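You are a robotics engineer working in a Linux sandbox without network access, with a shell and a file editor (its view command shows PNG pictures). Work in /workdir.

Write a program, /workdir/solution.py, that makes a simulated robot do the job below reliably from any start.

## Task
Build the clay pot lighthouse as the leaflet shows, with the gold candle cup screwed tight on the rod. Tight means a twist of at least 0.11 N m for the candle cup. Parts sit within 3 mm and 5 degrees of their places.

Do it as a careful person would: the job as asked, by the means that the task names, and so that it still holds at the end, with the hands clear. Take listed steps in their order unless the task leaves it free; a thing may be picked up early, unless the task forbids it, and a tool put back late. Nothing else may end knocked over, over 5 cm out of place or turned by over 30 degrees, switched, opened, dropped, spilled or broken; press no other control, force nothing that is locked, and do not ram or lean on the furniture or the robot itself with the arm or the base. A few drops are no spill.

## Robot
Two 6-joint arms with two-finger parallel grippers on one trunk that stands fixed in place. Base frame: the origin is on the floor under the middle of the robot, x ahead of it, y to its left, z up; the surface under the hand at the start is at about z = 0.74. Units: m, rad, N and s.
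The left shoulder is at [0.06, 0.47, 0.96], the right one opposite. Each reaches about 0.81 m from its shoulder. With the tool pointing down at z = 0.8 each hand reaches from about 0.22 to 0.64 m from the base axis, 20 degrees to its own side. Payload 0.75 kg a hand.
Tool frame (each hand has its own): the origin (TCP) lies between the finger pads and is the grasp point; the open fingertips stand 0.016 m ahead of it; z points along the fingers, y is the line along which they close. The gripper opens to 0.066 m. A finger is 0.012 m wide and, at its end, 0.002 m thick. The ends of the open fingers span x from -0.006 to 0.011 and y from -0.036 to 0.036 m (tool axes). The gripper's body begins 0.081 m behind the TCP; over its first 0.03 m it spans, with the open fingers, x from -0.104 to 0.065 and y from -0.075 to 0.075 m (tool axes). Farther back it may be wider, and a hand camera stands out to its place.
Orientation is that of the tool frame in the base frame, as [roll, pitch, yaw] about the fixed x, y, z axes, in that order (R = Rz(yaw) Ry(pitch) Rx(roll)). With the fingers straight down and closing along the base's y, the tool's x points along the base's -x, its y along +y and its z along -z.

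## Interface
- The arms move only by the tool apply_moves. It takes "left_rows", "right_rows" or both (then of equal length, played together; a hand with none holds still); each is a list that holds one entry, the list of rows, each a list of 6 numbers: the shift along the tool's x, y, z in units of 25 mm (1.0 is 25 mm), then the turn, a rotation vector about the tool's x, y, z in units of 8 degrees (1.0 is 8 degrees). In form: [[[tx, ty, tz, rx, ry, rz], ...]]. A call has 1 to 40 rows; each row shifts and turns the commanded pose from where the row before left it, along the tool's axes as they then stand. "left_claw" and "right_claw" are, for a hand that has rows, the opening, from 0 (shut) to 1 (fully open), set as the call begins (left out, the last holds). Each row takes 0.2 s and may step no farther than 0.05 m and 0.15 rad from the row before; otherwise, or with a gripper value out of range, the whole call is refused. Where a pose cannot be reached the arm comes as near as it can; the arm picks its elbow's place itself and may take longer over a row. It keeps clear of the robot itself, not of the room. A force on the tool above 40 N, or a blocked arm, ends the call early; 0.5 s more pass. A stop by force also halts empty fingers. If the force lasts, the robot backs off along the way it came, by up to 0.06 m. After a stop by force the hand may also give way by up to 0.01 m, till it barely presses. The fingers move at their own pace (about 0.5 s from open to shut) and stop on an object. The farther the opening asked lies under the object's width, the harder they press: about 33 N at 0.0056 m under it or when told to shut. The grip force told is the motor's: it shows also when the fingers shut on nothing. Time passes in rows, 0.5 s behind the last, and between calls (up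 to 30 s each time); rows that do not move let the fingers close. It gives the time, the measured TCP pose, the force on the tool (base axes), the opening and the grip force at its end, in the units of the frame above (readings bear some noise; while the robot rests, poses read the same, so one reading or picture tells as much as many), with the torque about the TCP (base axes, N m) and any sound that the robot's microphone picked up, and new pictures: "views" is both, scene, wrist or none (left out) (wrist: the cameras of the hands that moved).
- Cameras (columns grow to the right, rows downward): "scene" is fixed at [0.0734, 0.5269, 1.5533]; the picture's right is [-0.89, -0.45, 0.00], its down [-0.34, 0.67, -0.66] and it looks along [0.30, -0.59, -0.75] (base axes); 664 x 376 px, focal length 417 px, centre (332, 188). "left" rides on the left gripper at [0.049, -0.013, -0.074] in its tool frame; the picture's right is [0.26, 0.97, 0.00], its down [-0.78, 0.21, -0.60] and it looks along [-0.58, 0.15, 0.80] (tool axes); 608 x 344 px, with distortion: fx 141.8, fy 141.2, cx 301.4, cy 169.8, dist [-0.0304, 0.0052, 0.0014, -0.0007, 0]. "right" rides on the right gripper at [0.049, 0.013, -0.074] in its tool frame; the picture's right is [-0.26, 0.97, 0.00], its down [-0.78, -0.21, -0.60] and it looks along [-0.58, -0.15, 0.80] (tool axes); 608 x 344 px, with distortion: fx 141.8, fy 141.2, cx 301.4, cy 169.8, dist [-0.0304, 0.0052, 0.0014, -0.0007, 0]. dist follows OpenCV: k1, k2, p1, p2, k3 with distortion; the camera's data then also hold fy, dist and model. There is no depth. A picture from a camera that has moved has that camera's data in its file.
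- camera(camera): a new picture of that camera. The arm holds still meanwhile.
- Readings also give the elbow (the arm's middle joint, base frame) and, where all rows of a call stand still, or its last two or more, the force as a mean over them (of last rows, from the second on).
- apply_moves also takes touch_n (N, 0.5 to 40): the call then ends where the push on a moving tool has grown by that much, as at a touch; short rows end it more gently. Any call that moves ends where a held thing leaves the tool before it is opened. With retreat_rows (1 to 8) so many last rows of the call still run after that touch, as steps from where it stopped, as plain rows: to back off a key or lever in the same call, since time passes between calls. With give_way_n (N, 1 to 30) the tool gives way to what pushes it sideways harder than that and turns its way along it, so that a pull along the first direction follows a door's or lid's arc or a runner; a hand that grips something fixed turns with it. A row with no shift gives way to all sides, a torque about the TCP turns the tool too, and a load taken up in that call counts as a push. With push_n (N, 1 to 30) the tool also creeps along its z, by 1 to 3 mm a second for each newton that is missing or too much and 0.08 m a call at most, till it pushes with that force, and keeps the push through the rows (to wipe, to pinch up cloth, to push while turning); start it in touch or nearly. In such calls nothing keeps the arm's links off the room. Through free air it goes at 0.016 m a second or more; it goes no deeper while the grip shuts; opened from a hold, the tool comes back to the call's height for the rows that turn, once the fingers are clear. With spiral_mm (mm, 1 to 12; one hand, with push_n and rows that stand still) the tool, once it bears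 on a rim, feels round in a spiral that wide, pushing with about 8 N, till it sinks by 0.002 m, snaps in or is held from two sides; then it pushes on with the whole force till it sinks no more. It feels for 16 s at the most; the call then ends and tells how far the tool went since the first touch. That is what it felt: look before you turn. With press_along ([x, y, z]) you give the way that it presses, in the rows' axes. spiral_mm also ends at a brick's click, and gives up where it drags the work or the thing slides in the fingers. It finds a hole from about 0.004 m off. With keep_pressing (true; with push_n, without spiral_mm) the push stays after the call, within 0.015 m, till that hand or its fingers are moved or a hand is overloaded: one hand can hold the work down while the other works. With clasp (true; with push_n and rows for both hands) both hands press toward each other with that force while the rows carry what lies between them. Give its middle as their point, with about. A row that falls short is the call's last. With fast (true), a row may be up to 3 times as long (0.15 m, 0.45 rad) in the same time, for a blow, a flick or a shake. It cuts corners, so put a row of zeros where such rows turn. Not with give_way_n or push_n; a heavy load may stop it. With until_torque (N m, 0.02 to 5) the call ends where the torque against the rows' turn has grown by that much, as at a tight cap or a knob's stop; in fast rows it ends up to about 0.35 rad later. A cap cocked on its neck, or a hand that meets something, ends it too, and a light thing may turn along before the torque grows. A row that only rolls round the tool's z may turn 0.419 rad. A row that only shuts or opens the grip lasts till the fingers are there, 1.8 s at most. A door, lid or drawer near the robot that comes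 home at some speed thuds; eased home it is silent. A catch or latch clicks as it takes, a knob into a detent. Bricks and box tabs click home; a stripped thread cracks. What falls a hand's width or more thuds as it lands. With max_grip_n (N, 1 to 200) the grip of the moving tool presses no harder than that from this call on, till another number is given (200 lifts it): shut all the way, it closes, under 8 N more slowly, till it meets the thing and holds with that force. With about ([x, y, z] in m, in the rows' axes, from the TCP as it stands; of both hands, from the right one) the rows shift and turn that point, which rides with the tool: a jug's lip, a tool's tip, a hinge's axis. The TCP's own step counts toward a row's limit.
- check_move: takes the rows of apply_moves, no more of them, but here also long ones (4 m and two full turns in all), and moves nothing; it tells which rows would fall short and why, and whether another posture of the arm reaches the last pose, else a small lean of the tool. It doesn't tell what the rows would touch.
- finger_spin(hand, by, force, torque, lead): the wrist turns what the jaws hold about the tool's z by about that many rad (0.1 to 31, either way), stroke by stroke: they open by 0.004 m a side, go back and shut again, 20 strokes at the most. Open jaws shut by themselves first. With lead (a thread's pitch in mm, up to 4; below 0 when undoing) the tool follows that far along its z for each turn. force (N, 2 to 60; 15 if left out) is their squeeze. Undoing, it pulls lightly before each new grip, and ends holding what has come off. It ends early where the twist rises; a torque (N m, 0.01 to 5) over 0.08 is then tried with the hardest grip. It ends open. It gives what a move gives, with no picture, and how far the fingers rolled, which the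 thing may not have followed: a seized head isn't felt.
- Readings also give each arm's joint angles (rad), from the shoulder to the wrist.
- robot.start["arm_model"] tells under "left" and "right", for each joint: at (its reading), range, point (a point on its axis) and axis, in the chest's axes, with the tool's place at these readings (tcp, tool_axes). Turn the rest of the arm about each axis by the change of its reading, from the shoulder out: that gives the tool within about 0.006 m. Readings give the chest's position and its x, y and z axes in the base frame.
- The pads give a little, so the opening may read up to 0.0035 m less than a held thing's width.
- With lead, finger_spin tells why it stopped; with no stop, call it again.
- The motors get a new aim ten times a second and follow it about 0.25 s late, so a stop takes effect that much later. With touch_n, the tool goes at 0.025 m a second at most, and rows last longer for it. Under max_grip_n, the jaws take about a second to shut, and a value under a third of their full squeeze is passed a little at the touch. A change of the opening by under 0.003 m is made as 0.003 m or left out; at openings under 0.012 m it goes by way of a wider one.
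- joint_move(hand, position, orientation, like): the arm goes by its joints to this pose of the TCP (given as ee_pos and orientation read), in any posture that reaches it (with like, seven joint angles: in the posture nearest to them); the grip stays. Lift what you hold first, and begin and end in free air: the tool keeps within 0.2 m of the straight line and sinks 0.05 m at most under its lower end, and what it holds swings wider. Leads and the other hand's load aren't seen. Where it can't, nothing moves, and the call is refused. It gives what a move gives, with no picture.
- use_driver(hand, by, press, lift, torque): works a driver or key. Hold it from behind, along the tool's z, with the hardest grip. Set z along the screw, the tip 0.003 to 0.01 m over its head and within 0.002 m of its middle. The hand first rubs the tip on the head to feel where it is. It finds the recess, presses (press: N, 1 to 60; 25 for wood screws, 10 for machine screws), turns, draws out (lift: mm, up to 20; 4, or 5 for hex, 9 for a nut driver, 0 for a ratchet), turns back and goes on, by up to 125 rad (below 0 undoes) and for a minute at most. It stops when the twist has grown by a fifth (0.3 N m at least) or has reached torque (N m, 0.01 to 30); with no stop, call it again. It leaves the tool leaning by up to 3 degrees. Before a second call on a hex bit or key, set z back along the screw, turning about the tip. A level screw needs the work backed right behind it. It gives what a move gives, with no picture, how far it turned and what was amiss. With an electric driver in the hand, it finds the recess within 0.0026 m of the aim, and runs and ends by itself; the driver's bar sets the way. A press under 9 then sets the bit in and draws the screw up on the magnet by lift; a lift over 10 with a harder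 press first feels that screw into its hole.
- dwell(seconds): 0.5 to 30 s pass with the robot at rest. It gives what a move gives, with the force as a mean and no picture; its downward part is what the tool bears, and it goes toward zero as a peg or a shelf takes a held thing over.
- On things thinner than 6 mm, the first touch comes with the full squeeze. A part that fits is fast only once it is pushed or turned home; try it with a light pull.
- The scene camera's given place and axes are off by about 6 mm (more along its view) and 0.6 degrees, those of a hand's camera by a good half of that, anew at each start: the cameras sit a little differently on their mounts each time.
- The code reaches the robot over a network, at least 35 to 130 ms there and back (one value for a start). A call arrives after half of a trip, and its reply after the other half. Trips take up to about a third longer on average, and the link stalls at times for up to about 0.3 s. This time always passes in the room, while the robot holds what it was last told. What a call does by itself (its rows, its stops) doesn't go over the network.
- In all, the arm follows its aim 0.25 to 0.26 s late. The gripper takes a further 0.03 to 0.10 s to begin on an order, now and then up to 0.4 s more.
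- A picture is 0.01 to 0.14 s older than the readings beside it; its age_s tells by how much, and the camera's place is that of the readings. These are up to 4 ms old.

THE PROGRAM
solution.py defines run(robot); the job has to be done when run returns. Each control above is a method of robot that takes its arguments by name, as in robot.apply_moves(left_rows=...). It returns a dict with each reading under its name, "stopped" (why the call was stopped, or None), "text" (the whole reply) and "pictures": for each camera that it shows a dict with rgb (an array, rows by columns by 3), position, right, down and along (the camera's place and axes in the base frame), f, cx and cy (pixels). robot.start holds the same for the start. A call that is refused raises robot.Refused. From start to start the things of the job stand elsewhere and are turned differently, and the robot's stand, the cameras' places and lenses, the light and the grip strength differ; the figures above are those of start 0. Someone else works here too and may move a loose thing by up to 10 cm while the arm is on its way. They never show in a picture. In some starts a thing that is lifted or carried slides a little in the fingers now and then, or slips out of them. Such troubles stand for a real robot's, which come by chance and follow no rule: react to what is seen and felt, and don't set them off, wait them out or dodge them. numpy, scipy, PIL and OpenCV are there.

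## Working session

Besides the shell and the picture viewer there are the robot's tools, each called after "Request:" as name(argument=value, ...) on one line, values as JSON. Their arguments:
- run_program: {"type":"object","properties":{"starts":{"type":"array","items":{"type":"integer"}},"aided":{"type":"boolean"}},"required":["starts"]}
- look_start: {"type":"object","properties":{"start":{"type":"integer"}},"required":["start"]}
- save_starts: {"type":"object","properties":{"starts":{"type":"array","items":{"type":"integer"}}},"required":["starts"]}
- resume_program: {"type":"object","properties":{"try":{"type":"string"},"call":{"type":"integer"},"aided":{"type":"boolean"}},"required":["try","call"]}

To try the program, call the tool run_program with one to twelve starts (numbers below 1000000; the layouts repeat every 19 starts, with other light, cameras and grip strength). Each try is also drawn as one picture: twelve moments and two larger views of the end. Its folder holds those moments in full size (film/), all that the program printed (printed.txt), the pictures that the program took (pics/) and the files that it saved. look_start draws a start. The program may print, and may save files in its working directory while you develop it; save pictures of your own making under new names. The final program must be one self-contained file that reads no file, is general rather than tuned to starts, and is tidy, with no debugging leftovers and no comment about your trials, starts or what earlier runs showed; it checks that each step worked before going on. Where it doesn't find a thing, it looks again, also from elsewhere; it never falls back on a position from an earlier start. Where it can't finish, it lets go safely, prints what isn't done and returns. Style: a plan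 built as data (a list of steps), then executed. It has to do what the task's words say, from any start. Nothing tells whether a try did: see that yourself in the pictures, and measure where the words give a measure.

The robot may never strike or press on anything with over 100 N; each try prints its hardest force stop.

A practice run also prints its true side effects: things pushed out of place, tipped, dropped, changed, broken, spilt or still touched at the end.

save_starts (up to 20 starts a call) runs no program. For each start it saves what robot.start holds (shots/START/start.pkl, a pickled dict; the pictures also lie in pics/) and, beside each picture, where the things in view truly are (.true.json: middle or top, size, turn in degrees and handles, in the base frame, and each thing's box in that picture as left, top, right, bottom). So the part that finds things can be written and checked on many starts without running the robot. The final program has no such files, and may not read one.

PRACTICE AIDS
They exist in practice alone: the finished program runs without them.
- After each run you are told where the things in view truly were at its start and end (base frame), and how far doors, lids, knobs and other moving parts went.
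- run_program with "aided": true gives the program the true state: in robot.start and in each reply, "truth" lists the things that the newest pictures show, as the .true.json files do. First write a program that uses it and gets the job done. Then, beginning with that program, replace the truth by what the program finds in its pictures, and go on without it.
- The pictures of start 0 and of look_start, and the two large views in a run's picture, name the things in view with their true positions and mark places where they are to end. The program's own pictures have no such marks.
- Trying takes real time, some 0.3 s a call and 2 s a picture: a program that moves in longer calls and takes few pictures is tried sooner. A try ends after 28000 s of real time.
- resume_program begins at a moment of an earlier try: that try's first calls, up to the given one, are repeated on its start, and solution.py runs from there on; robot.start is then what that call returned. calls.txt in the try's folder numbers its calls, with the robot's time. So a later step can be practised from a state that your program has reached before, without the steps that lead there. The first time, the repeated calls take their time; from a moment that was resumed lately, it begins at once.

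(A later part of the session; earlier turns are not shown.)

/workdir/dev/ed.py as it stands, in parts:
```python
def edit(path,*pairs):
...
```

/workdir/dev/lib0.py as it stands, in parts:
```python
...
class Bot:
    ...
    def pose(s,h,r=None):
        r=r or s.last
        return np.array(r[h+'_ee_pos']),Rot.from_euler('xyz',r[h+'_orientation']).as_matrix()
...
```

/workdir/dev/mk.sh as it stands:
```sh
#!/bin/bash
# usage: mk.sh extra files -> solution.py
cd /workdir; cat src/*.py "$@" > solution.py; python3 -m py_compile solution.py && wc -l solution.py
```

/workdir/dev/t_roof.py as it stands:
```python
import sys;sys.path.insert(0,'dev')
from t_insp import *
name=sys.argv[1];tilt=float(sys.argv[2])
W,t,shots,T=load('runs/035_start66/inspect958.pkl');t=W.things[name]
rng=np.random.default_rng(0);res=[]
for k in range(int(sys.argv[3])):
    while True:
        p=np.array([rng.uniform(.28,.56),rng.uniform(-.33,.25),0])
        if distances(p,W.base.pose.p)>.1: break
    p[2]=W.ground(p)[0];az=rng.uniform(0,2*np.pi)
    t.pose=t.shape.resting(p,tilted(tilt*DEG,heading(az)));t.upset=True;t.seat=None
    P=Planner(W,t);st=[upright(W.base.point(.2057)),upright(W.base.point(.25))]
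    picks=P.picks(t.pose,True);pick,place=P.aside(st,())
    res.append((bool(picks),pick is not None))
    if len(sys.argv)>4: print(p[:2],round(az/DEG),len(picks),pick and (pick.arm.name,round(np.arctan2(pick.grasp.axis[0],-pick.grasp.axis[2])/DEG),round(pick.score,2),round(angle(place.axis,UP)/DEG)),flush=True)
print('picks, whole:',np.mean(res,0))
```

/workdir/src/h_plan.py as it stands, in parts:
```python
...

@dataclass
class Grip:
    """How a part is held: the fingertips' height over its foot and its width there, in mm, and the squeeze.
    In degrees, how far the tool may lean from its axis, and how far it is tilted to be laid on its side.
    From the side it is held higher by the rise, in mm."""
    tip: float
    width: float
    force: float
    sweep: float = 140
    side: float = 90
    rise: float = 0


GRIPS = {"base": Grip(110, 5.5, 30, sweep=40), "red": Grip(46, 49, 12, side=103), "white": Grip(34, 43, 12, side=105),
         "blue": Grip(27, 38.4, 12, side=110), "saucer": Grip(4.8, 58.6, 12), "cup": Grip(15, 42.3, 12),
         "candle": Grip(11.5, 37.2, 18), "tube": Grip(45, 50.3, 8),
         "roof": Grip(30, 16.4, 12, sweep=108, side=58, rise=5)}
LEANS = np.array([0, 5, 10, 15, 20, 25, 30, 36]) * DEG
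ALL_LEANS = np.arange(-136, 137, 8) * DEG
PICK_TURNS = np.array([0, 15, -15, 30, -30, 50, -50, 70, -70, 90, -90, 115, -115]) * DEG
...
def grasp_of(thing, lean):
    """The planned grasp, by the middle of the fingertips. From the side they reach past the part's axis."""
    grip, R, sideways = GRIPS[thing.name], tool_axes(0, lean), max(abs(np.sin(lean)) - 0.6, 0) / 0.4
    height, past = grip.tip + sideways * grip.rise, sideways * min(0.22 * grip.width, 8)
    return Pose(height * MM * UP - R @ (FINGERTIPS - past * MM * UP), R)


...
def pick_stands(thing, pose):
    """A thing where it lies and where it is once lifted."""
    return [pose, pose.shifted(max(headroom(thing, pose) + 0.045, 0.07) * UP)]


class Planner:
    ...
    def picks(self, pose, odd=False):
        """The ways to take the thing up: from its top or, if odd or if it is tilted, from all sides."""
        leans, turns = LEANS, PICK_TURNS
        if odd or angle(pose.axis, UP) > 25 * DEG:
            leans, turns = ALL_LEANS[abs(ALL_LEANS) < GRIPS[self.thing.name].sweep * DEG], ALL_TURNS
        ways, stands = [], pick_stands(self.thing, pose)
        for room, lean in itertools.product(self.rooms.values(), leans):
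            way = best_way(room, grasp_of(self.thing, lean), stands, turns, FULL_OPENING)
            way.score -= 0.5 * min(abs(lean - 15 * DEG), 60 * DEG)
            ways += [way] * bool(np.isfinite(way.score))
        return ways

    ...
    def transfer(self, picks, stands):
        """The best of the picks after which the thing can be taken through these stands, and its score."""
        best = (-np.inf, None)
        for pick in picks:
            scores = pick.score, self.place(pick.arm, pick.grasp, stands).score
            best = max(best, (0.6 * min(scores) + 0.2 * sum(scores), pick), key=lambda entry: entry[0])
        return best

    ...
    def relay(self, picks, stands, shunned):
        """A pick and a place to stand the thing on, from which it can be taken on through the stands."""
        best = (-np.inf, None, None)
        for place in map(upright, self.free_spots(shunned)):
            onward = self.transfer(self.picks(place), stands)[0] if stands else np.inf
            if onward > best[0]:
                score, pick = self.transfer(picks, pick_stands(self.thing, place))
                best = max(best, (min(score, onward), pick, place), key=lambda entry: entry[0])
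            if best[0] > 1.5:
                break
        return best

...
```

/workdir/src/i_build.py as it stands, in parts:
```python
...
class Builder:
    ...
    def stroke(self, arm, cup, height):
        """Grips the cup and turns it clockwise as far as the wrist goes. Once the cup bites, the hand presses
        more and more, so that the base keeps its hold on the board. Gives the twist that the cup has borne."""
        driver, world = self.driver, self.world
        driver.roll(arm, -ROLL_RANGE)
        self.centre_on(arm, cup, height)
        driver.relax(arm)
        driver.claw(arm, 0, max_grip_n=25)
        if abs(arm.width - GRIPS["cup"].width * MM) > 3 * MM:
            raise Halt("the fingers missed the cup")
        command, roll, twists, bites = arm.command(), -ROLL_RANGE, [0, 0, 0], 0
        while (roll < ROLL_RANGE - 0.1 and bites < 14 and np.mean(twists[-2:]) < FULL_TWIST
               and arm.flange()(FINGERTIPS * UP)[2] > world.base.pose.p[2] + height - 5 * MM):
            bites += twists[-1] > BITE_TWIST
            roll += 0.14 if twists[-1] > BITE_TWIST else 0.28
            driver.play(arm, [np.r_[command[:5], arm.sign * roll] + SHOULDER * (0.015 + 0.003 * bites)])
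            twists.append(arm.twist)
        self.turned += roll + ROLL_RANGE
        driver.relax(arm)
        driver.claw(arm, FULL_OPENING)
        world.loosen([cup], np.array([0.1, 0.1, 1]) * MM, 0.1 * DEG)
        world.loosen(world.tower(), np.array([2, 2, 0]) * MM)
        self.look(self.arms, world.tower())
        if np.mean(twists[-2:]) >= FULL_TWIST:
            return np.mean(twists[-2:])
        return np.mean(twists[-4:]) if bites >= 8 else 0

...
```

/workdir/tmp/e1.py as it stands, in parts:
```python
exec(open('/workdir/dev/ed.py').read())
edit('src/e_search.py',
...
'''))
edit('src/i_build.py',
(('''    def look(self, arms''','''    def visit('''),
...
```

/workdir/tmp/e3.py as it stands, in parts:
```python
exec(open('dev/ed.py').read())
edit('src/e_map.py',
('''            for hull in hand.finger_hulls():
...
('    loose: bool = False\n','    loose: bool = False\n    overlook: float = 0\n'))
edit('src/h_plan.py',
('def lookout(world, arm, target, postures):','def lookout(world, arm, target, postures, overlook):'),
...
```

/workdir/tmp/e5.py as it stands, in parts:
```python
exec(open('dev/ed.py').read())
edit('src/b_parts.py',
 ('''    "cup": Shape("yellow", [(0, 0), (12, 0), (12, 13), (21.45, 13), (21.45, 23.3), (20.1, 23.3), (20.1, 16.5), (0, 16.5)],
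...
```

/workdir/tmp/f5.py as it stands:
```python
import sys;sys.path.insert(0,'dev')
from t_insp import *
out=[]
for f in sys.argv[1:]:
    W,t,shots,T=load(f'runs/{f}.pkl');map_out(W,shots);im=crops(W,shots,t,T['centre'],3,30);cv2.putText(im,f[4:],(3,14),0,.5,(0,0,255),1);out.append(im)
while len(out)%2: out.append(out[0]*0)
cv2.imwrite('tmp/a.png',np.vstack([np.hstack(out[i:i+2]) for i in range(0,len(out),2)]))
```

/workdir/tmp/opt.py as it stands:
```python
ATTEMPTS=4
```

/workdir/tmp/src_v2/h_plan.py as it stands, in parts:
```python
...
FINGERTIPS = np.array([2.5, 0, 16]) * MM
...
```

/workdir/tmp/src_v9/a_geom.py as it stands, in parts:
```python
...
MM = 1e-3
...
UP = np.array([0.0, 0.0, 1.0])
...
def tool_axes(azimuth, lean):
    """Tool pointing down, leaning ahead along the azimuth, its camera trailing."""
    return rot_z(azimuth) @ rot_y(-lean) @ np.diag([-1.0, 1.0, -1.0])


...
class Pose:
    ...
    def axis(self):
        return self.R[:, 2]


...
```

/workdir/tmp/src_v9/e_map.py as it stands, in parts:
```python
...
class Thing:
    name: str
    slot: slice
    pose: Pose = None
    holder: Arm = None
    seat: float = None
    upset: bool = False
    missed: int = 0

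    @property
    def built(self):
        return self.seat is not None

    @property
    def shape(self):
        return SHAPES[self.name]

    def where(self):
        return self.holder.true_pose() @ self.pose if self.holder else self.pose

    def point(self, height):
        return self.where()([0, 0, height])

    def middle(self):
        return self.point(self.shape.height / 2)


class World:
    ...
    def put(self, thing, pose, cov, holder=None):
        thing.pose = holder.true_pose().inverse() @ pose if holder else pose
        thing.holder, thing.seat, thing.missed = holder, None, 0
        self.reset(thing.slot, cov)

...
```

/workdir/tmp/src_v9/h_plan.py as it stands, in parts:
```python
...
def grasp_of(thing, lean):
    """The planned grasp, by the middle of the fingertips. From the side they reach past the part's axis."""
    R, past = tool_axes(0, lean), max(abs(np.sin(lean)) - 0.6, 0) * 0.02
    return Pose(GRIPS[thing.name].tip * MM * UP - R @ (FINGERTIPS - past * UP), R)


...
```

```bash
cd /workdir; kill -- -$(cat /tmp/bash_jobs.1000/5a1a42f0b2bc/pid) 2>/dev/null; cat > tmp/e7.py <<'E'
import re
exec(open('dev/ed.py').read())
s=open('src/h_plan.py').read()
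a,b=s.index('@dataclass\nclass Grip'),s.index('LEANS = np.array([0, 5')
s=s[:a]+s[b:]
s=s.replace('''    grip, R, sideways = GRIPS[thing.name], tool_axes(0, lean), max(abs(np.sin(lean)) - 0.6, 0) / 0.4
    height, past = grip.tip + sideways * grip.rise, sideways * min(0.22 * grip.width, 8)
    return Pose(height * MM * UP - R @ (FINGERTIPS - past * MM * UP), R)
''','''    R, past = tool_axes(0, lean), max(abs(np.sin(lean)) - 0.6, 0) * 0.02
    return Pose(thing.grip.tip * MM * UP - R @ (FINGERTIPS - past * UP), R)
''')
s=s.replace('GRIPS[thing.name]','thing.grip').replace('GRIPS[self.thing.name]','self.thing.grip')
open('src/h_plan.py','w').write(s)
s=open('src/i_build.py').read()
s=s.replace('GRIPS[thing.name]','thing.grip').replace('GRIPS["cup"]','cup.grip')
open('src/i_build.py','w').write(s)
open('src/b_parts.py','a').write('''

@dataclass
class Grip:
    """How a part is held: the fingertips' height over its foot and its width there, in mm, and the squeeze.
    In degrees, how far the tool may lean from its axis, and how far it is tilted to be laid on its side."""
    tip: float
    width: float
    force: float
    sweep: float = 140
    side: float = 90


GRIPS = {"base": Grip(110, 5.5, 30, sweep=40), "red": Grip(46, 49, 12, side=103), "white": Grip(34, 43, 12, side=105),
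         "blue": Grip(27, 38.4, 12, side=110), "saucer": Grip(4.8, 58.6, 12), "cup": Grip(15, 42.3, 12),
         "candle": Grip(11.5, 37.2, 18), "tube": Grip(45, 50.3, 8), "roof": Grip(30, 16.4, 12, sweep=84, side=40)}
# A roof that lies on its cone hides its knob, so it is taken by the brim and tipped back.
OVERTURNED_GRIPS = {**GRIPS, "roof": Grip(10, 58.5, 12, side=66)}
''')
edit('src/e_map.py',
('''    upset: bool = False
''','''    upset: bool = False
    overturned: bool = False
'''),
('''    def where(self):''','''    @property
    def grip(self):
        return (OVERTURNED_GRIPS if self.overturned else GRIPS)[self.name]

    def where(self):'''),
('''        thing.holder, thing.seat, thing.missed = holder, None, 0
''','''        thing.holder, thing.seat, thing.missed, thing.overturned = holder, None, 0, pose.axis[2] < 0
'''))
E
python3 tmp/e7.py; grep -n "GRIPS" src/*.py | cut -c1-100; head -8 src/h_plan.py; sed -i 's/t.upset=True;t.seat=None/t.upset=True;t.seat=None;t.overturned=tilt>90/' dev/t_roof.py;  export OMP_NUM_THREADS=1; time timeout 500 python3 dev/t_roof.py roof 128 16 v
```

```text
src/b_parts.py:131:GRIPS = {"base": Grip(110, 5.5, 30, sweep=40), "red": Grip(46, 49, 12, side=103),
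src/b_parts.py:135:OVERTURNED_GRIPS = {**GRIPS, "roof": Grip(10, 58.5, 12, side=66)}
src/e_map.py:45:        return (OVERTURNED_GRIPS if self.overturned else GRIPS)[self.name]


# ---------------------------------------------------------------- choosing grasps and places

LEANS = np.array([0, 5, 10, 15, 20, 25, 30, 36]) * DEG
ALL_LEANS = np.arange(-136, 137, 8) * DEG
PICK_TURNS = np.array([0, 15, -15, 30, -30, 50, -50, 70, -70, 90, -90, 115, -115]) * DEG
ALL_TURNS = np.arange(-180, 180, 12) * DEG
[ 0.291 -0.32 ] 293 17 ('right', -104, np.float64(1.18), 66)
[0.536 0.022] 263 6 ('left', 128, np.float64(1.11), 66)
[0.432 0.212] 294 16 ('left', 112, np.float64(1.38), 66)
[0.281 0.167] 12 21 ('left', 112, np.float64(1.31), 66)
[ 0.484 -0.228] 311 17 ('right', 104, np.float64(1.22), 66)
[ 0.398 -0.314] 45 16 ('right', 96, np.float64(1.41), 66)
[0.468 0.045] 222 26 ('left', 120, np.float64(1.25), 66)
[0.387 0.248] 353 17 ('left', 104, np.float64(1.4), 66)
[0.472 0.047] 248 20 ('left', 120, np.float64(1.2), 66)
[ 0.389 -0.252] 260 18 ('right', -104, np.float64(1.31), 66)
[0.416 0.186] 336 14 ('left', 112, np.float64(1.43), 66)
[0.38  0.001] 116 26 ('left', -112, np.float64(1.38), 66)
[0.39  0.186] 82 18 ('left', -120, np.float64(1.36), 66)
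[ 0.454 -0.281] 300 18 ('right', 104, np.float64(1.21), 66)
[ 0.525 -0.296] 121 17 ('right', -104, np.float64(1.2), 66)
[ 0.322 -0.069] 287 22 ('right', -112, np.float64(1.32), 66)
picks, whole: [1. 1.]
real	6m29.016s
user	6m24.323s
sys	0m0.091s
```

```bash
cd /workdir; cat > tmp/e7.py <<'E'
exec(open('dev/ed.py').read())
edit('src/h_plan.py',
(('''            onward = self.transfer(self.picks(place), stands)[0] if stands''','''            if best[0] > 1.5:'''),
'''            score, pick = self.transfer(picks, pick_stands(self.thing, place))
            if stands and score > best[0]:
                score = min(score, self.transfer(self.picks(place), stands)[0])
            best = max(best, (score, pick, place), key=lambda entry: entry[0])
'''))
E
python3 tmp/e7.py; grep -n -A12 "def relay" src/h_plan.py; export OMP_NUM_THREADS=1; time python3 dev/t_roof.py roof 128 2 v; printf 'ATTEMPTS=6\nDROPS="saucer cup candle roof".split()\n' > tmp/opt.py; dev/mk.sh dev/x_common.py tmp/opt.py dev/x_dev.py dev/x_drop.py; rm -f runs/03[1-5]*/log.pkl
```

```text
126:    def relay(self, picks, stands, shunned):
127-        """A pick and a place to stand the thing on, from which it can be taken on through the stands."""
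128-        best = (-np.inf, None, None)
129-        for place in map(upright, self.free_spots(shunned)):
130-            score, pick = self.transfer(picks, pick_stands(self.thing, place))
131-            if stands and score > best[0]:
132-                score = min(score, self.transfer(self.picks(place), stands)[0])
133-            best = max(best, (score, pick, place), key=lambda entry: entry[0])
134-            if best[0] > 1.5:
135-                break
136-        return best
137-
138-    def halfway(self, picks, shunned):
[ 0.291 -0.32 ] 293 17 ('right', -104, np.float64(1.18), 66)
[0.536 0.022] 263 6 ('left', 128, np.float64(1.11), 66)
picks, whole: [1. 1.]
2490 solution.py
real	0m17.582s
user	0m17.470s
sys	0m0.076s
```

Request:
run_program(starts=[61,66,59,230,231,233,235,236], aided=true)

```text
start 61: the program ran to its end; ended at 650 s after 385 calls; force stops 0; side effects: none; picture: runs/038_start61/film.png
truly, at the start (base frame, m): lighthouse base middle [0.372, -0.097, 0.83], turned -46.0 degrees; large red pot middle [0.304, 0.204, 0.774], turned 5.0 degrees; medium white pot middle [0.291, -0.304, 0.773], turned 3.0 degrees; small blue pot middle [0.5, 0.093, 0.769], turned -88.0 degrees; gallery saucer middle [0.426, -0.31, 0.755], turned -19.0 degrees; battery candle middle [0.526, -0.323, 0.765], turned 109.0 degrees; lantern tube middle [0.406, 0.068, 0.779], turned 26.0 degrees; lighthouse roof middle [0.365, -0.469, 0.761], turned 71.0 degrees; candle cup middle [0.502, -0.01, 0.76], turned 153.0 degrees; lighthouse project board middle [0.473, -0.066, 0.744], turned -87.0 degrees; lighthouse leaflet middle [0.647, -0.058, 0.882], turned -87.0 degrees; teal t-shirt middle [0.428, -0.639, 0.772], its own corners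 (two of the hem, then the upper outer ends) [[0.403, -0.666, 0.741], [0.413, -0.607, 0.741], [0.398, -0.548, 0.741], [0.472, -0.683, 0.741]], the middle of its top edge [0.443, -0.615, 0.801], 19% lying open
truly, at the end (base frame, m): lighthouse base middle [0.373, -0.099, 0.83], turned -46.0 degrees; large red pot middle [0.373, -0.1, 0.797], turned -122.0 degrees; medium white pot middle [0.373, -0.099, 0.841], turned 2.0 degrees; small blue pot middle [0.373, -0.099, 0.877], turned -80.0 degrees; gallery saucer middle [0.297, -0.091, 0.765], turned 151.0 degrees; battery candle middle [0.526, -0.323, 0.765], turned 109.0 degrees; lantern tube middle [0.406, 0.068, 0.779], turned 26.0 degrees; lighthouse roof middle [0.365, -0.469, 0.761], turned 71.0 degrees; candle cup middle [0.502, -0.01, 0.76], turned 153.0 degrees; teal t-shirt middle [0.428, -0.639, 0.772], its own corners (two of the hem, then the upper outer ends) [[0.403, -0.666, 0.741], [0.413, -0.607, 0.741], [0.398, -0.548, 0.741], [0.472, -0.683, 0.741]], the middle of its top edge [0.443, -0.615, 0.801], 19% lying open; lighthouse project board middle [0.473, -0.066, 0.744], turned -87.0 degrees
truly, parts that move: door lever turns from 0 (shut) to 40 (open) degrees: -0 at the start, -0 to -0 on the way, -0 at the end
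!! drop saucer from [ 0.364 -0.104  0.94 ] at 13/13 base [ 0.366 -0.104] -> [0.297, -0.091, 0.765] tilt 159
!! put on the saucer: the saucer cannot be reached @238
!! put on the saucer: the saucer is not where it was @273
!! put on the saucer: the saucer is not where it was @308
!! put on the saucer: the saucer is not where it was @343
!! put on the saucer: the saucer is not where it was @378
Not done: put on the saucer; start the cup on the rod; screw the cup tight; put the candle in the cup; put the tube over the candle; put the roof on the tube; draw the hands back

start 66: the program ran to its end; ended at 1495 s after 972 calls; force stops 0; side effects: none; picture: runs/038_start66/film.png
truly, at the start (base frame, m): lighthouse base middle [0.483, -0.103, 0.83], turned -36.0 degrees; large red pot middle [0.409, 0.202, 0.777], turned 79.0 degrees; medium white pot middle [0.321, -0.22, 0.773], turned 38.0 degrees; small blue pot middle [0.342, 0.062, 0.769], turned -151.0 degrees; gallery saucer middle [0.436, -0.284, 0.755], turned 176.0 degrees; battery candle middle [0.313, -0.054, 0.765], turned 79.0 degrees; lantern tube middle [0.35, -0.128, 0.779], turned -23.0 degrees; lighthouse roof middle [0.512, -0.294, 0.77], turned 177.0 degrees; candle cup middle [0.377, 0.329, 0.751], turned 56.0 degrees; lighthouse project board middle [0.519, -0.058, 0.744], turned -93.0 degrees; teal t-shirt middle [0.478, -0.539, 0.772], its own corners (two of the hem, then the upper outer ends) [[0.453, -0.566, 0.741], [0.463, -0.507, 0.741], [0.448, -0.448, 0.741], [0.522, -0.583, 0.741]], the middle of its top edge [0.493, -0.515, 0.801], 19% lying open; lighthouse leaflet middle [0.693, -0.067, 0.882], turned -93.0 degrees
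truly, at the end (base frame, m): lighthouse base middle [0.451, -0.118, 0.83], turned -49.0 degrees; large red pot middle [0.452, -0.119, 0.797], turned 110.0 degrees; medium white pot middle [0.451, -0.119, 0.841], turned 26.0 degrees; small blue pot middle [0.452, -0.119, 0.877], turned 176.0 degrees; gallery saucer middle [0.452, -0.119, 0.903], turned 178.0 degrees; lantern tube middle [0.452, -0.119, 0.931], turned -32.0 degrees; lighthouse roof middle [0.452, -0.118, 0.976], turned -155.0 degrees; teal t-shirt middle [0.478, -0.539, 0.772], its own corners (two of the hem, then the upper outer ends) [[0.453, -0.566, 0.741], [0.463, -0.507, 0.741], [0.448, -0.448, 0.741], [0.522, -0.583, 0.741]], the middle of its top edge [0.493, -0.515, 0.801], 19% lying open
!! drop saucer from [ 0.439 -0.256  0.846] at 2/15 base [ 0.457 -0.112] -> [0.441, -0.256, 0.755] tilt 0
!! start the cup on the rod: stopped in row 10 (left hand): the held thing left the tool; the commanded pose is now the measured one @329
!! drop cup from [ 0.456 -0.112  0.977] at 12/14 base [ 0.458 -0.112] -> [0.46, -0.113, 0.918] tilt 0
!! drop candle from [ 0.411 -0.152  0.97 ] at 10/16 base [ 0.45  -0.118] -> [0.28, -0.254, 0.765] tilt 0
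!! drop roof from [ 0.497 -0.229  1.   ] at 8/16 base [ 0.45  -0.117] -> [0.558, -0.198, 0.77] tilt 0
!! put the roof on the tube: stopped in row 7 (right hand): the held thing left the tool; the commanded pose is now the measured one @906
The lighthouse is built.

start 59: the program ran to its end; ended at 1380 s after 917 calls; force stops 0; side effects: none; picture: runs/038_start59/film.png
truly, at the start (base frame, m): lighthouse base middle [0.425, -0.042, 0.83], turned -91.0 degrees; large red pot middle [0.504, 0.202, 0.777], turned 145.0 degrees; medium white pot middle [0.358, -0.183, 0.773], turned -37.0 degrees; small blue pot middle [0.308, -0.061, 0.769], turned 45.0 degrees; gallery saucer middle [0.47, -0.197, 0.755], turned 23.0 degrees; battery candle middle [0.532, -0.391, 0.756], turned 174.0 degrees; lantern tube middle [0.391, 0.116, 0.779], turned 28.0 degrees; lighthouse roof middle [0.414, -0.384, 0.761], turned -23.0 degrees; candle cup middle [0.402, 0.251, 0.751], turned -112.0 degrees; lighthouse project board middle [0.505, -0.043, 0.744], turned -91.0 degrees; lighthouse leaflet middle [0.678, -0.046, 0.882], turned -91.0 degrees
truly, at the end (base frame, m): lighthouse base middle [0.415, -0.076, 0.83], turned -98.0 degrees; large red pot middle [0.416, -0.077, 0.797], turned 63.0 degrees; medium white pot middle [0.416, -0.076, 0.841], turned -39.0 degrees; small blue pot middle [0.416, -0.077, 0.877], turned 24.0 degrees; gallery saucer middle [0.417, -0.077, 0.903], turned 37.0 degrees; lantern tube middle [0.416, -0.076, 0.931], turned 16.0 degrees; lighthouse roof middle [0.415, -0.075, 0.976], turned -26.0 degrees; teal t-shirt middle [0.478, -0.588, 0.772], its own corners (two of the hem, then the upper outer ends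) [[0.453, -0.616, 0.741], [0.464, -0.557, 0.741], [0.448, -0.498, 0.741], [0.523, -0.633, 0.741]], the middle of its top edge [0.493, -0.565, 0.801], 19% lying open
!! drop saucer from [ 0.442 -0.169  0.891] at 4/15 base [ 0.416 -0.072] -> [0.443, -0.168, 0.755] tilt 0
!! drop cup from [ 0.384 -0.029  0.955] at 22/30 base [ 0.416 -0.072] -> [0.374, -0.012, 0.765] tilt 51
!! drop candle from [ 0.5   -0.262  0.967] at 6/15 base [ 0.414 -0.077] -> [0.514, -0.254, 0.765] tilt 0
!! drop roof from [ 0.468 -0.292  0.9  ] at 7/23 base [ 0.414 -0.078] -> [0.513, -0.294, 0.77] tilt 0
The lighthouse is built.

start 230: the program ran to its end; ended at 1346 s after 864 calls; force stops 0; side effects: none; picture: runs/038_start230/film.png
truly, at the start (base frame, m): lighthouse base middle [0.425, -0.043, 0.83], turned -91.0 degrees; large red pot middle [0.504, 0.201, 0.777], turned 145.0 degrees; medium white pot middle [0.358, -0.183, 0.773], turned -37.0 degrees; small blue pot middle [0.308, -0.061, 0.769], turned 45.0 degrees; gallery saucer middle [0.47, -0.197, 0.755], turned 23.0 degrees; battery candle middle [0.532, -0.391, 0.756], turned 174.0 degrees; lantern tube middle [0.391, 0.116, 0.779], turned 28.0 degrees; lighthouse roof middle [0.414, -0.385, 0.761], turned -23.0 degrees; candle cup middle [0.402, 0.251, 0.751], turned -112.0 degrees; lighthouse project board middle [0.505, -0.044, 0.744], turned -91.0 degrees; lighthouse leaflet middle [0.678, -0.046, 0.882], turned -91.0 degrees
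truly, at the end (base frame, m): lighthouse base middle [0.408, -0.077, 0.83], turned -102.0 degrees; large red pot middle [0.408, -0.078, 0.797], turned 54.0 degrees; medium white pot middle [0.408, -0.078, 0.841], turned -45.0 degrees; small blue pot middle [0.408, -0.078, 0.877], turned 18.0 degrees; gallery saucer middle [0.408, -0.078, 0.903], turned 24.0 degrees; lantern tube middle [0.407, -0.077, 0.931], turned -15.0 degrees; lighthouse roof middle [0.407, -0.077, 0.976], turned 7.0 degrees; teal t-shirt middle [0.478, -0.589, 0.772], its own corners (two of the hem, then the upper outer ends) [[0.453, -0.616, 0.741], [0.463, -0.557, 0.741], [0.448, -0.498, 0.741], [0.522, -0.633, 0.741]], the middle of its top edge [0.493, -0.565, 0.801], 19% lying open
!! drop saucer from [ 0.467 -0.2    0.837] at 1/14 base [ 0.414 -0.071] -> [0.468, -0.197, 0.755] tilt 0
!! drop cup from [ 0.381 -0.02   0.958] at 21/29 base [ 0.414 -0.07 ] -> [0.278, 0.091, 0.76] tilt 180
!! drop candle from [ 0.527 -0.363  0.834] at 1/15 base [ 0.406 -0.08 ] -> [0.536, -0.354, 0.756] tilt 0
!! drop roof from [ 0.438 -0.347  0.846] at 3/22 base [ 0.406 -0.08 ] -> [0.504, -0.331, 0.762] tilt 2
The lighthouse is built.

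start 231: the program ran to its end; ended at 839 s after 503 calls; force stops 0; side effects: none; picture: runs/038_start231/film.png
truly, at the start (base frame, m): lighthouse base middle [0.406, 0.086, 0.83], turned 62.0 degrees; large red pot middle [0.552, 0.217, 0.777], turned -101.0 degrees; medium white pot middle [0.485, -0.147, 0.773], turned 141.0 degrees; small blue pot middle [0.411, 0.227, 0.769], turned -82.0 degrees; gallery saucer middle [0.552, -0.246, 0.755], turned 7.0 degrees; battery candle middle [0.344, -0.291, 0.761], turned -112.0 degrees; lantern tube middle [0.57, 0.13, 0.779], turned 167.0 degrees; lighthouse roof middle [0.422, -0.05, 0.77], turned 109.0 degrees; candle cup middle [0.403, 0.294, 0.751], turned 85.0 degrees; lighthouse project board middle [0.538, -0.014, 0.744], turned -89.0 degrees; lighthouse leaflet middle [0.712, -0.013, 0.882], turned -89.0 degrees
truly, at the end (base frame, m): lighthouse base middle [0.406, 0.088, 0.83], turned 62.0 degrees; large red pot middle [0.407, 0.088, 0.797], turned -142.0 degrees; medium white pot middle [0.406, 0.089, 0.841], turned -149.0 degrees; small blue pot middle [0.405, 0.089, 0.877], turned -96.0 degrees; gallery saucer middle [0.464, 0.05, 0.768], turned 65.0 degrees; battery candle middle [0.344, -0.291, 0.761], turned -112.0 degrees; lantern tube middle [0.57, 0.13, 0.779], turned 167.0 degrees; lighthouse roof middle [0.311, -0.062, 0.77], turned 65.0 degrees; candle cup middle [0.403, 0.294, 0.751], turned 85.0 degrees; teal t-shirt middle [0.478, -0.539, 0.772], its own corners (two of the hem, then the upper outer ends) [[0.453, -0.566, 0.741], [0.463, -0.507, 0.741], [0.448, -0.448, 0.741], [0.522, -0.583, 0.741]], the middle of its top edge [0.493, -0.515,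 0.801], 19% lying open
!! drop saucer from [0.456 0.037 0.949] at 14/20 base [0.409 0.085] -> [0.463, 0.049, 0.768] tilt 26
!! put on the saucer: the saucer is not where it was @265
!! put on the saucer: the saucer is not where it was @307
!! put on the saucer: the saucer is not where it was @349
!! put on the saucer: the saucer is not where it was @391
!! put on the saucer: the saucer is not where it was @496
Not done: put on the saucer; start the cup on the rod; screw the cup tight; put the candle in the cup; put the tube over the candle; put the roof on the tube; draw the hands back

start 233: the program ran to its end; ended at 1173 s after 775 calls; force stops 0; side effects: none; picture: runs/038_start233/film.png
truly, at the start (base frame, m): lighthouse base middle [0.385, -0.057, 0.83], turned -87.0 degrees; large red pot middle [0.285, 0.317, 0.768], turned -167.0 degrees; medium white pot middle [0.375, -0.177, 0.773], turned 115.0 degrees; small blue pot middle [0.481, 0.321, 0.76], turned 173.0 degrees; gallery saucer middle [0.473, -0.307, 0.755], turned 9.0 degrees; battery candle middle [0.272, -0.228, 0.765], turned -103.0 degrees; lantern tube middle [0.46, 0.174, 0.779], turned 62.0 degrees; lighthouse roof middle [0.487, -0.181, 0.77], turned -111.0 degrees; candle cup middle [0.325, 0.125, 0.76], turned -50.0 degrees; lighthouse project board middle [0.465, -0.052, 0.744], turned -87.0 degrees; lighthouse leaflet middle [0.638, -0.041, 0.882], turned -87.0 degrees
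truly, at the end (base frame, m): lighthouse base middle [0.383, -0.062, 0.83], turned -118.0 degrees; large red pot middle [0.382, -0.063, 0.797], turned -132.0 degrees; medium white pot middle [0.382, -0.062, 0.841], turned 96.0 degrees; small blue pot middle [0.383, -0.063, 0.877], turned 173.0 degrees; gallery saucer middle [0.382, -0.062, 0.903], turned 9.0 degrees; battery candle middle [0.19, -0.259, 0.756], turned 16.0 degrees; lantern tube middle [0.46, 0.174, 0.779], turned 62.0 degrees; lighthouse roof middle [0.487, -0.181, 0.77], turned -111.0 degrees; candle cup middle [0.383, -0.062, 0.912], turned -45.0 degrees; teal t-shirt middle [0.428, -0.538, 0.772], its own corners (two of the hem, then the upper outer ends) [[0.403, -0.566, 0.741], [0.414, -0.507, 0.741], [0.398, -0.448, 0.741], [0.473, -0.583, 0.741]], the middle of its top edge [0.443, -0.515, 0.801], 19% lying open; lighthouse project board middle [0.465, -0.052, 0.744], turned -87.0 degrees
!! drop saucer from [ 0.472 -0.287  0.845] at 1/14 base [ 0.386 -0.058] -> [0.473, -0.286, 0.755] tilt 0
!! drop cup from [0.348 0.064 0.875] at 9/26 base [ 0.386 -0.058] -> [0.347, 0.063, 0.76] tilt 0
!! drop candle from [ 0.357 -0.096  0.966] at 18/23 base [ 0.383 -0.063] -> [0.19, -0.259, 0.756] tilt 159
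!! put the candle in the cup: the candle cannot be reached @637
!! put the candle in the cup: the candle cannot be reached @670
!! put the candle in the cup: the candle cannot be reached @703
!! put the candle in the cup: the candle cannot be reached @736
!! put the candle in the cup: the candle cannot be reached @768
Not done: put the candle in the cup; put the tube over the candle; put the roof on the tube; draw the hands back

start 235: the program ran to its end; ended at 1186 s after 724 calls; force stops 0; side effects: none; picture: runs/038_start235/film.png
truly, at the start (base frame, m): lighthouse base middle [0.41, 0.045, 0.83], turned 152.0 degrees; large red pot middle [0.435, 0.299, 0.777], turned -23.0 degrees; medium white pot middle [0.368, -0.276, 0.764], turned 101.0 degrees; small blue pot middle [0.317, 0.387, 0.76], turned 135.0 degrees; gallery saucer middle [0.462, -0.223, 0.754], turned -171.0 degrees; battery candle middle [0.349, 0.163, 0.765], turned -2.0 degrees; lantern tube middle [0.289, 0.062, 0.779], turned -176.0 degrees; lighthouse roof middle [0.387, -0.087, 0.77], turned -78.0 degrees; candle cup middle [0.28, -0.067, 0.76], turned -10.0 degrees; lighthouse project board middle [0.46, 0.042, 0.744], turned -90.0 degrees; lighthouse leaflet middle [0.634, 0.042, 0.882], turned -90.0 degrees; teal t-shirt middle [0.428, -0.489, 0.772], its own corners (two of the hem, then the upper outer ends) [[0.403, -0.516, 0.741], [0.413, -0.457, 0.741], [0.398, -0.398, 0.741], [0.472, -0.533, 0.741]], the middle of its top edge [0.443, -0.465, 0.801], 19% lying open
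truly, at the end (base frame, m): lighthouse base middle [0.399, 0.07, 0.83], turned 151.0 degrees; large red pot middle [0.398, 0.07, 0.797], turned 52.0 degrees; medium white pot middle [0.399, 0.071, 0.841], turned 37.0 degrees; small blue pot middle [0.399, 0.071, 0.877], turned 101.0 degrees; gallery saucer middle [0.4, 0.071, 0.903], turned -57.0 degrees; battery candle middle [0.349, 0.163, 0.765], turned -2.0 degrees; lantern tube middle [0.285, -0.033, 0.779], turned 176.0 degrees; lighthouse roof middle [0.387, -0.087, 0.77], turned -78.0 degrees; teal t-shirt middle [0.428, -0.489, 0.772], its own corners (two of the hem, then the upper outer ends) [[0.403, -0.516, 0.741], [0.413, -0.457, 0.741], [0.398, -0.398, 0.741], [0.472, -0.533, 0.741]], the middle of its top edge [0.443, -0.465, 0.801], 19% lying open; lighthouse project board middle [0.46, 0.042, 0.744], turned -90.0 degrees
!! drop saucer from [ 0.442 -0.044  0.929] at 18/26 base [0.401 0.066] -> [0.44, -0.04, 0.755] tilt 0
!! drop cup from [ 0.273 -0.041  0.924] at 5/14 base [0.401 0.066] -> [0.23, 0.129, 0.765] tilt 51
!! start the cup on the rod: stopped in row 14 (left hand): the held thing left the tool; the commanded pose is now the measured one @376
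!! start the cup on the rod: the cup cannot be reached @489
!! start the cup on the rod: the cup cannot be reached @564
!! start the cup on the rod: the cup cannot be reached @640
!! start the cup on the rod: the cup cannot be reached @716
Not done: start the cup on the rod; screw the cup tight; put the candle in the cup; put the tube over the candle; put the roof on the tube; draw the hands back

start 236: the program ran to its end; ended at 1179 s after 796 calls; force stops 0; side effects: none; picture: runs/038_start236/film.png
truly, at the start (base frame, m): lighthouse base middle [0.49, -0.039, 0.83], turned -93.0 degrees; large red pot middle [0.44, 0.096, 0.777], turned 152.0 degrees; medium white pot middle [0.443, -0.192, 0.773], turned -71.0 degrees; small blue pot middle [0.365, -0.094, 0.769], turned -105.0 degrees; gallery saucer middle [0.575, -0.196, 0.755], turned 86.0 degrees; battery candle middle [0.505, -0.4, 0.756], turned -18.0 degrees; lantern tube middle [0.594, 0.089, 0.779], turned -139.0 degrees; lighthouse roof middle [0.377, -0.382, 0.761], turned -31.0 degrees; candle cup middle [0.404, 0.27, 0.751], turned 65.0 degrees; lighthouse project board middle [0.57, -0.043, 0.744], turned -93.0 degrees; lighthouse leaflet middle [0.744, -0.052, 0.882], turned -93.0 degrees
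truly, at the end (base frame, m): lighthouse base middle [0.357, -0.056, 0.83], turned -104.0 degrees; large red pot middle [0.356, -0.056, 0.797], turned 164.0 degrees; medium white pot middle [0.356, -0.056, 0.841], turned -75.0 degrees; small blue pot middle [0.357, -0.056, 0.877], turned -137.0 degrees; gallery saucer middle [0.357, -0.057, 0.903], turned 94.0 degrees; lantern tube middle [0.357, -0.057, 0.931], turned -163.0 degrees; lighthouse roof middle [0.357, -0.058, 0.976], turned 6.0 degrees; teal t-shirt middle [0.528, -0.589, 0.772], its own corners (two of the hem, then the upper outer ends) [[0.503, -0.616, 0.741], [0.513, -0.557, 0.741], [0.498, -0.498, 0.741], [0.572, -0.633, 0.741]], the middle of its top edge [0.543, -0.565, 0.801], 19% lying open
!! drop saucer from [ 0.363 -0.056  0.937] at 12/12 base [ 0.365 -0.057] -> [0.363, -0.051, 0.903] tilt 0
!! drop cup from [0.363 0.034 0.93 ] at 16/27 base [ 0.365 -0.056] -> [0.361, 0.037, 0.76] tilt 0
!! drop candle from [ 0.36  -0.064  0.95 ] at 18/18 base [ 0.359 -0.061] -> [0.357, -0.055, 0.934] tilt 0
!! drop roof from [ 0.466 -0.263  0.961] at 12/28 base [ 0.358 -0.061] -> [0.497, -0.242, 0.77] tilt 0
The lighthouse is built.
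```

```bash
cd /workdir; for s in 61 231 233 235; do echo "--- $s"; sed -n '/^!! drop/,$p' runs/038_start$s/dev.txt | grep "^!!\|^  pick\|^  set_down\|^  inspect \|approach" | cut -c1-150 | tail -n 17; done
```

```text
--- 61
!! drop saucer from [ 0.364 -0.104  0.94 ] at 13/13 base [ 0.366 -0.104] -> [0.297, -0.091, 0.765] tilt 159
!! put on the saucer: the held thing left the tool @179
  inspect saucer @198-224 true [0.297, -0.091, 0.765] tilt 159 est [ 0.289 -0.11   0.765] tilt 24
  pick saucer right lean 16 lam 16 tool 15 tilt 24 q [ 0.952  0.463  1.967  0.127  0.498 -2.035] score 0.80 @224
   look 227 approach r:sau-0.78+0.78 r:tub+0.99 r:red+0.83 r:whi+0.90 r:bas+0.74
  inspect saucer @227-238 true [0.297, -0.091, 0.765] tilt 159 est [ 0.289 -0.114  0.758] tilt 25
!! put on the saucer: the saucer cannot be reached @238
  inspect saucer @263-273 true [0.297, -0.091, 0.765] tilt 159 none
!! put on the saucer: the saucer is not where it was @273
  inspect saucer @298-308 true [0.297, -0.091, 0.765] tilt 159 none
!! put on the saucer: the saucer is not where it was @308
  inspect saucer @333-343 true [0.297, -0.091, 0.765] tilt 159 none
!! put on the saucer: the saucer is not where it was @343
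  inspect saucer @368-378 true [0.297, -0.091, 0.765] tilt 159 none
!! put on the saucer: the saucer is not where it was @378
--- 231
!! drop saucer from [0.456 0.037 0.949] at 14/20 base [0.409 0.085] -> [0.463, 0.049, 0.768] tilt 26
!! put on the saucer: the held thing left the tool @214
  inspect saucer @233-265 true [0.463, 0.049, 0.768] tilt 26 none
!! put on the saucer: the saucer is not where it was @265
  inspect saucer @291-307 true [0.463, 0.049, 0.768] tilt 26 none
!! put on the saucer: the saucer is not where it was @307
  inspect saucer @333-349 true [0.463, 0.049, 0.768] tilt 26 none
!! put on the saucer: the saucer is not where it was @349
  inspect saucer @375-391 true [0.463, 0.049, 0.768] tilt 26 none
!! put on the saucer: the saucer is not where it was @391
  inspect saucer @417-449 true [0.463, 0.049, 0.768] tilt 26 est [0.465 0.047 0.767] tilt 26
  pick roof right lean 20 lam 20 tool 20 tilt 0 q [ 0.785  0.9    1.069  0.185  0.845 -0.303] score 1.72 @449
   look 452 approach r:tub+0.98 r:sau+0.86 r:roo+0.89 r:red+0.94 r:bas+0.86
  set_down roof [ 0.31  -0.066  0.749] tilt 0 @466
  inspect saucer @480-496 true [0.464, 0.05, 0.768] tilt 26 none
!! put on the saucer: the saucer is not where it was @496
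--- 233
  inspect cup @258-266 true [0.347, 0.063, 0.76] tilt 0 est [0.348 0.063 0.76 ] tilt 0
  pick cup left lean 20 lam 20 tool 20 tilt 0 q [ 0.837  0.65   1.635  0.434  0.725 -1.323] score 1.76 @266
   look 271 approach l:can+0.97 l:cup+0.86 l:sau+0.90 l:blu+0.95 l:bas+0.96 l:whi+0.97 l:red+1.00
  pick candle right lean 0 lam 0 tool 0 tilt 0 q [ 0.875  0.351  2.184 -0.068  0.621  0.042] score 1.78 @576
   look 581 approach r:can+0.78 r:roo+0.95 r:blu+1.00 r:sau-0.20 r:red+1.00 r:whi+0.98 r:bas+0.86 r:cup-
!! drop candle from [ 0.357 -0.096  0.966] at 18/23 base [ 0.383 -0.063] -> [0.19, -0.259, 0.756] tilt 159
!! put the candle in the cup: the held thing left the tool @597
  inspect candle @616-637 true [0.19, -0.259, 0.756] tilt 159 est [ 0.182 -0.236  0.763] tilt 12
!! put the candle in the cup: the candle cannot be reached @637
  inspect candle @663-670 true [0.19, -0.259, 0.756] tilt 159 est [ 0.186 -0.241  0.763] tilt 15
!! put the candle in the cup: the candle cannot be reached @670
  inspect candle @696-703 true [0.19, -0.259, 0.756] tilt 159 est [ 0.184 -0.244  0.747] tilt 166
!! put the candle in the cup: the candle cannot be reached @703
  inspect candle @729-736 true [0.19, -0.259, 0.756] tilt 159 est [ 0.185 -0.239  0.762] tilt 15
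!! put the candle in the cup: the candle cannot be reached @736
  inspect candle @761-768 true [0.19, -0.259, 0.756] tilt 159 est [ 0.185 -0.239  0.762] tilt 14
!! put the candle in the cup: the candle cannot be reached @768
--- 235
  inspect cup @347-357 true [0.23, 0.129, 0.765] tilt 51 est [0.232 0.125 0.765] tilt 50
  pick cup left lean 80 lam -80 tool 31 tilt 50 q [0.821 0.504 2.047 0.825 0.782 0.688] score 0.64 @357
   look 362 approach l:cup+1.00 l:can+0.94 l:roo+0.93 l:tub+1.00
  set_down cup [0.272 0.13  0.77 ] tilt 90 @375
!! start the cup on the rod: stopped in row 14 (left hand): the held thing left the tool; the commanded pose is now the measured one @376
  inspect cup @442-452 true [0.19, 0.134, 0.76] tilt 0 est [0.193 0.127 0.754] tilt 10
  pick tube left lean 10 lam 10 tool 10 tilt 0 q [ 1.05   0.498  1.741 -0.003  0.742  0.029] score 1.96 @452
   look 457 approach l:roo+0.98 l:tub+0.97 l:can+0.97 l:bas+0.87 l:red+0.98 l:whi+0.88
  set_down tube [ 0.286 -0.034  0.749] tilt 0 @467
  inspect cup @481-489 true [0.19, 0.134, 0.76] tilt 0 est [0.194 0.13  0.755] tilt 10
!! start the cup on the rod: the cup cannot be reached @489
  inspect cup @554-564 true [0.19, 0.134, 0.76] tilt 0 est [0.194 0.129 0.754] tilt 10
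!! start the cup on the rod: the cup cannot be reached @564
  inspect cup @630-640 true [0.19, 0.134, 0.76] tilt 0 est [0.194 0.129 0.754] tilt 9
!! start the cup on the rod: the cup cannot be reached @640
  inspect cup @706-716 true [0.19, 0.134, 0.76] tilt 0 est [0.195 0.129 0.761] tilt 26
!! start the cup on the rod: the cup cannot be reached @716
```

```bash
cd /workdir; ls runs/038_start61/insp* runs/038_start231/insp*; sed -i 's/im=crops(W,shots,t,T\[.centre.\],3,30)/im=crops(W,shots,t,T["centre"],3,30)/' tmp/f5.py; OMP_NUM_THREADS=1 python3 tmp/f5.py 038_start61/inspect198 038_start61/inspect263 038_start231/inspect233 038_start231/inspect291 038_start233/inspect663 038_start235/inspect554
```

```text
runs/038_start231/inspect233.pkl
runs/038_start231/inspect291.pkl
runs/038_start231/inspect333.pkl
runs/038_start231/inspect375.pkl
runs/038_start231/inspect417.pkl
runs/038_start231/inspect480.pkl
runs/038_start61/inspect198.pkl
runs/038_start61/inspect227.pkl
runs/038_start61/inspect263.pkl
runs/038_start61/inspect298.pkl
runs/038_start61/inspect333.pkl
runs/038_start61/inspect368.pkl
```

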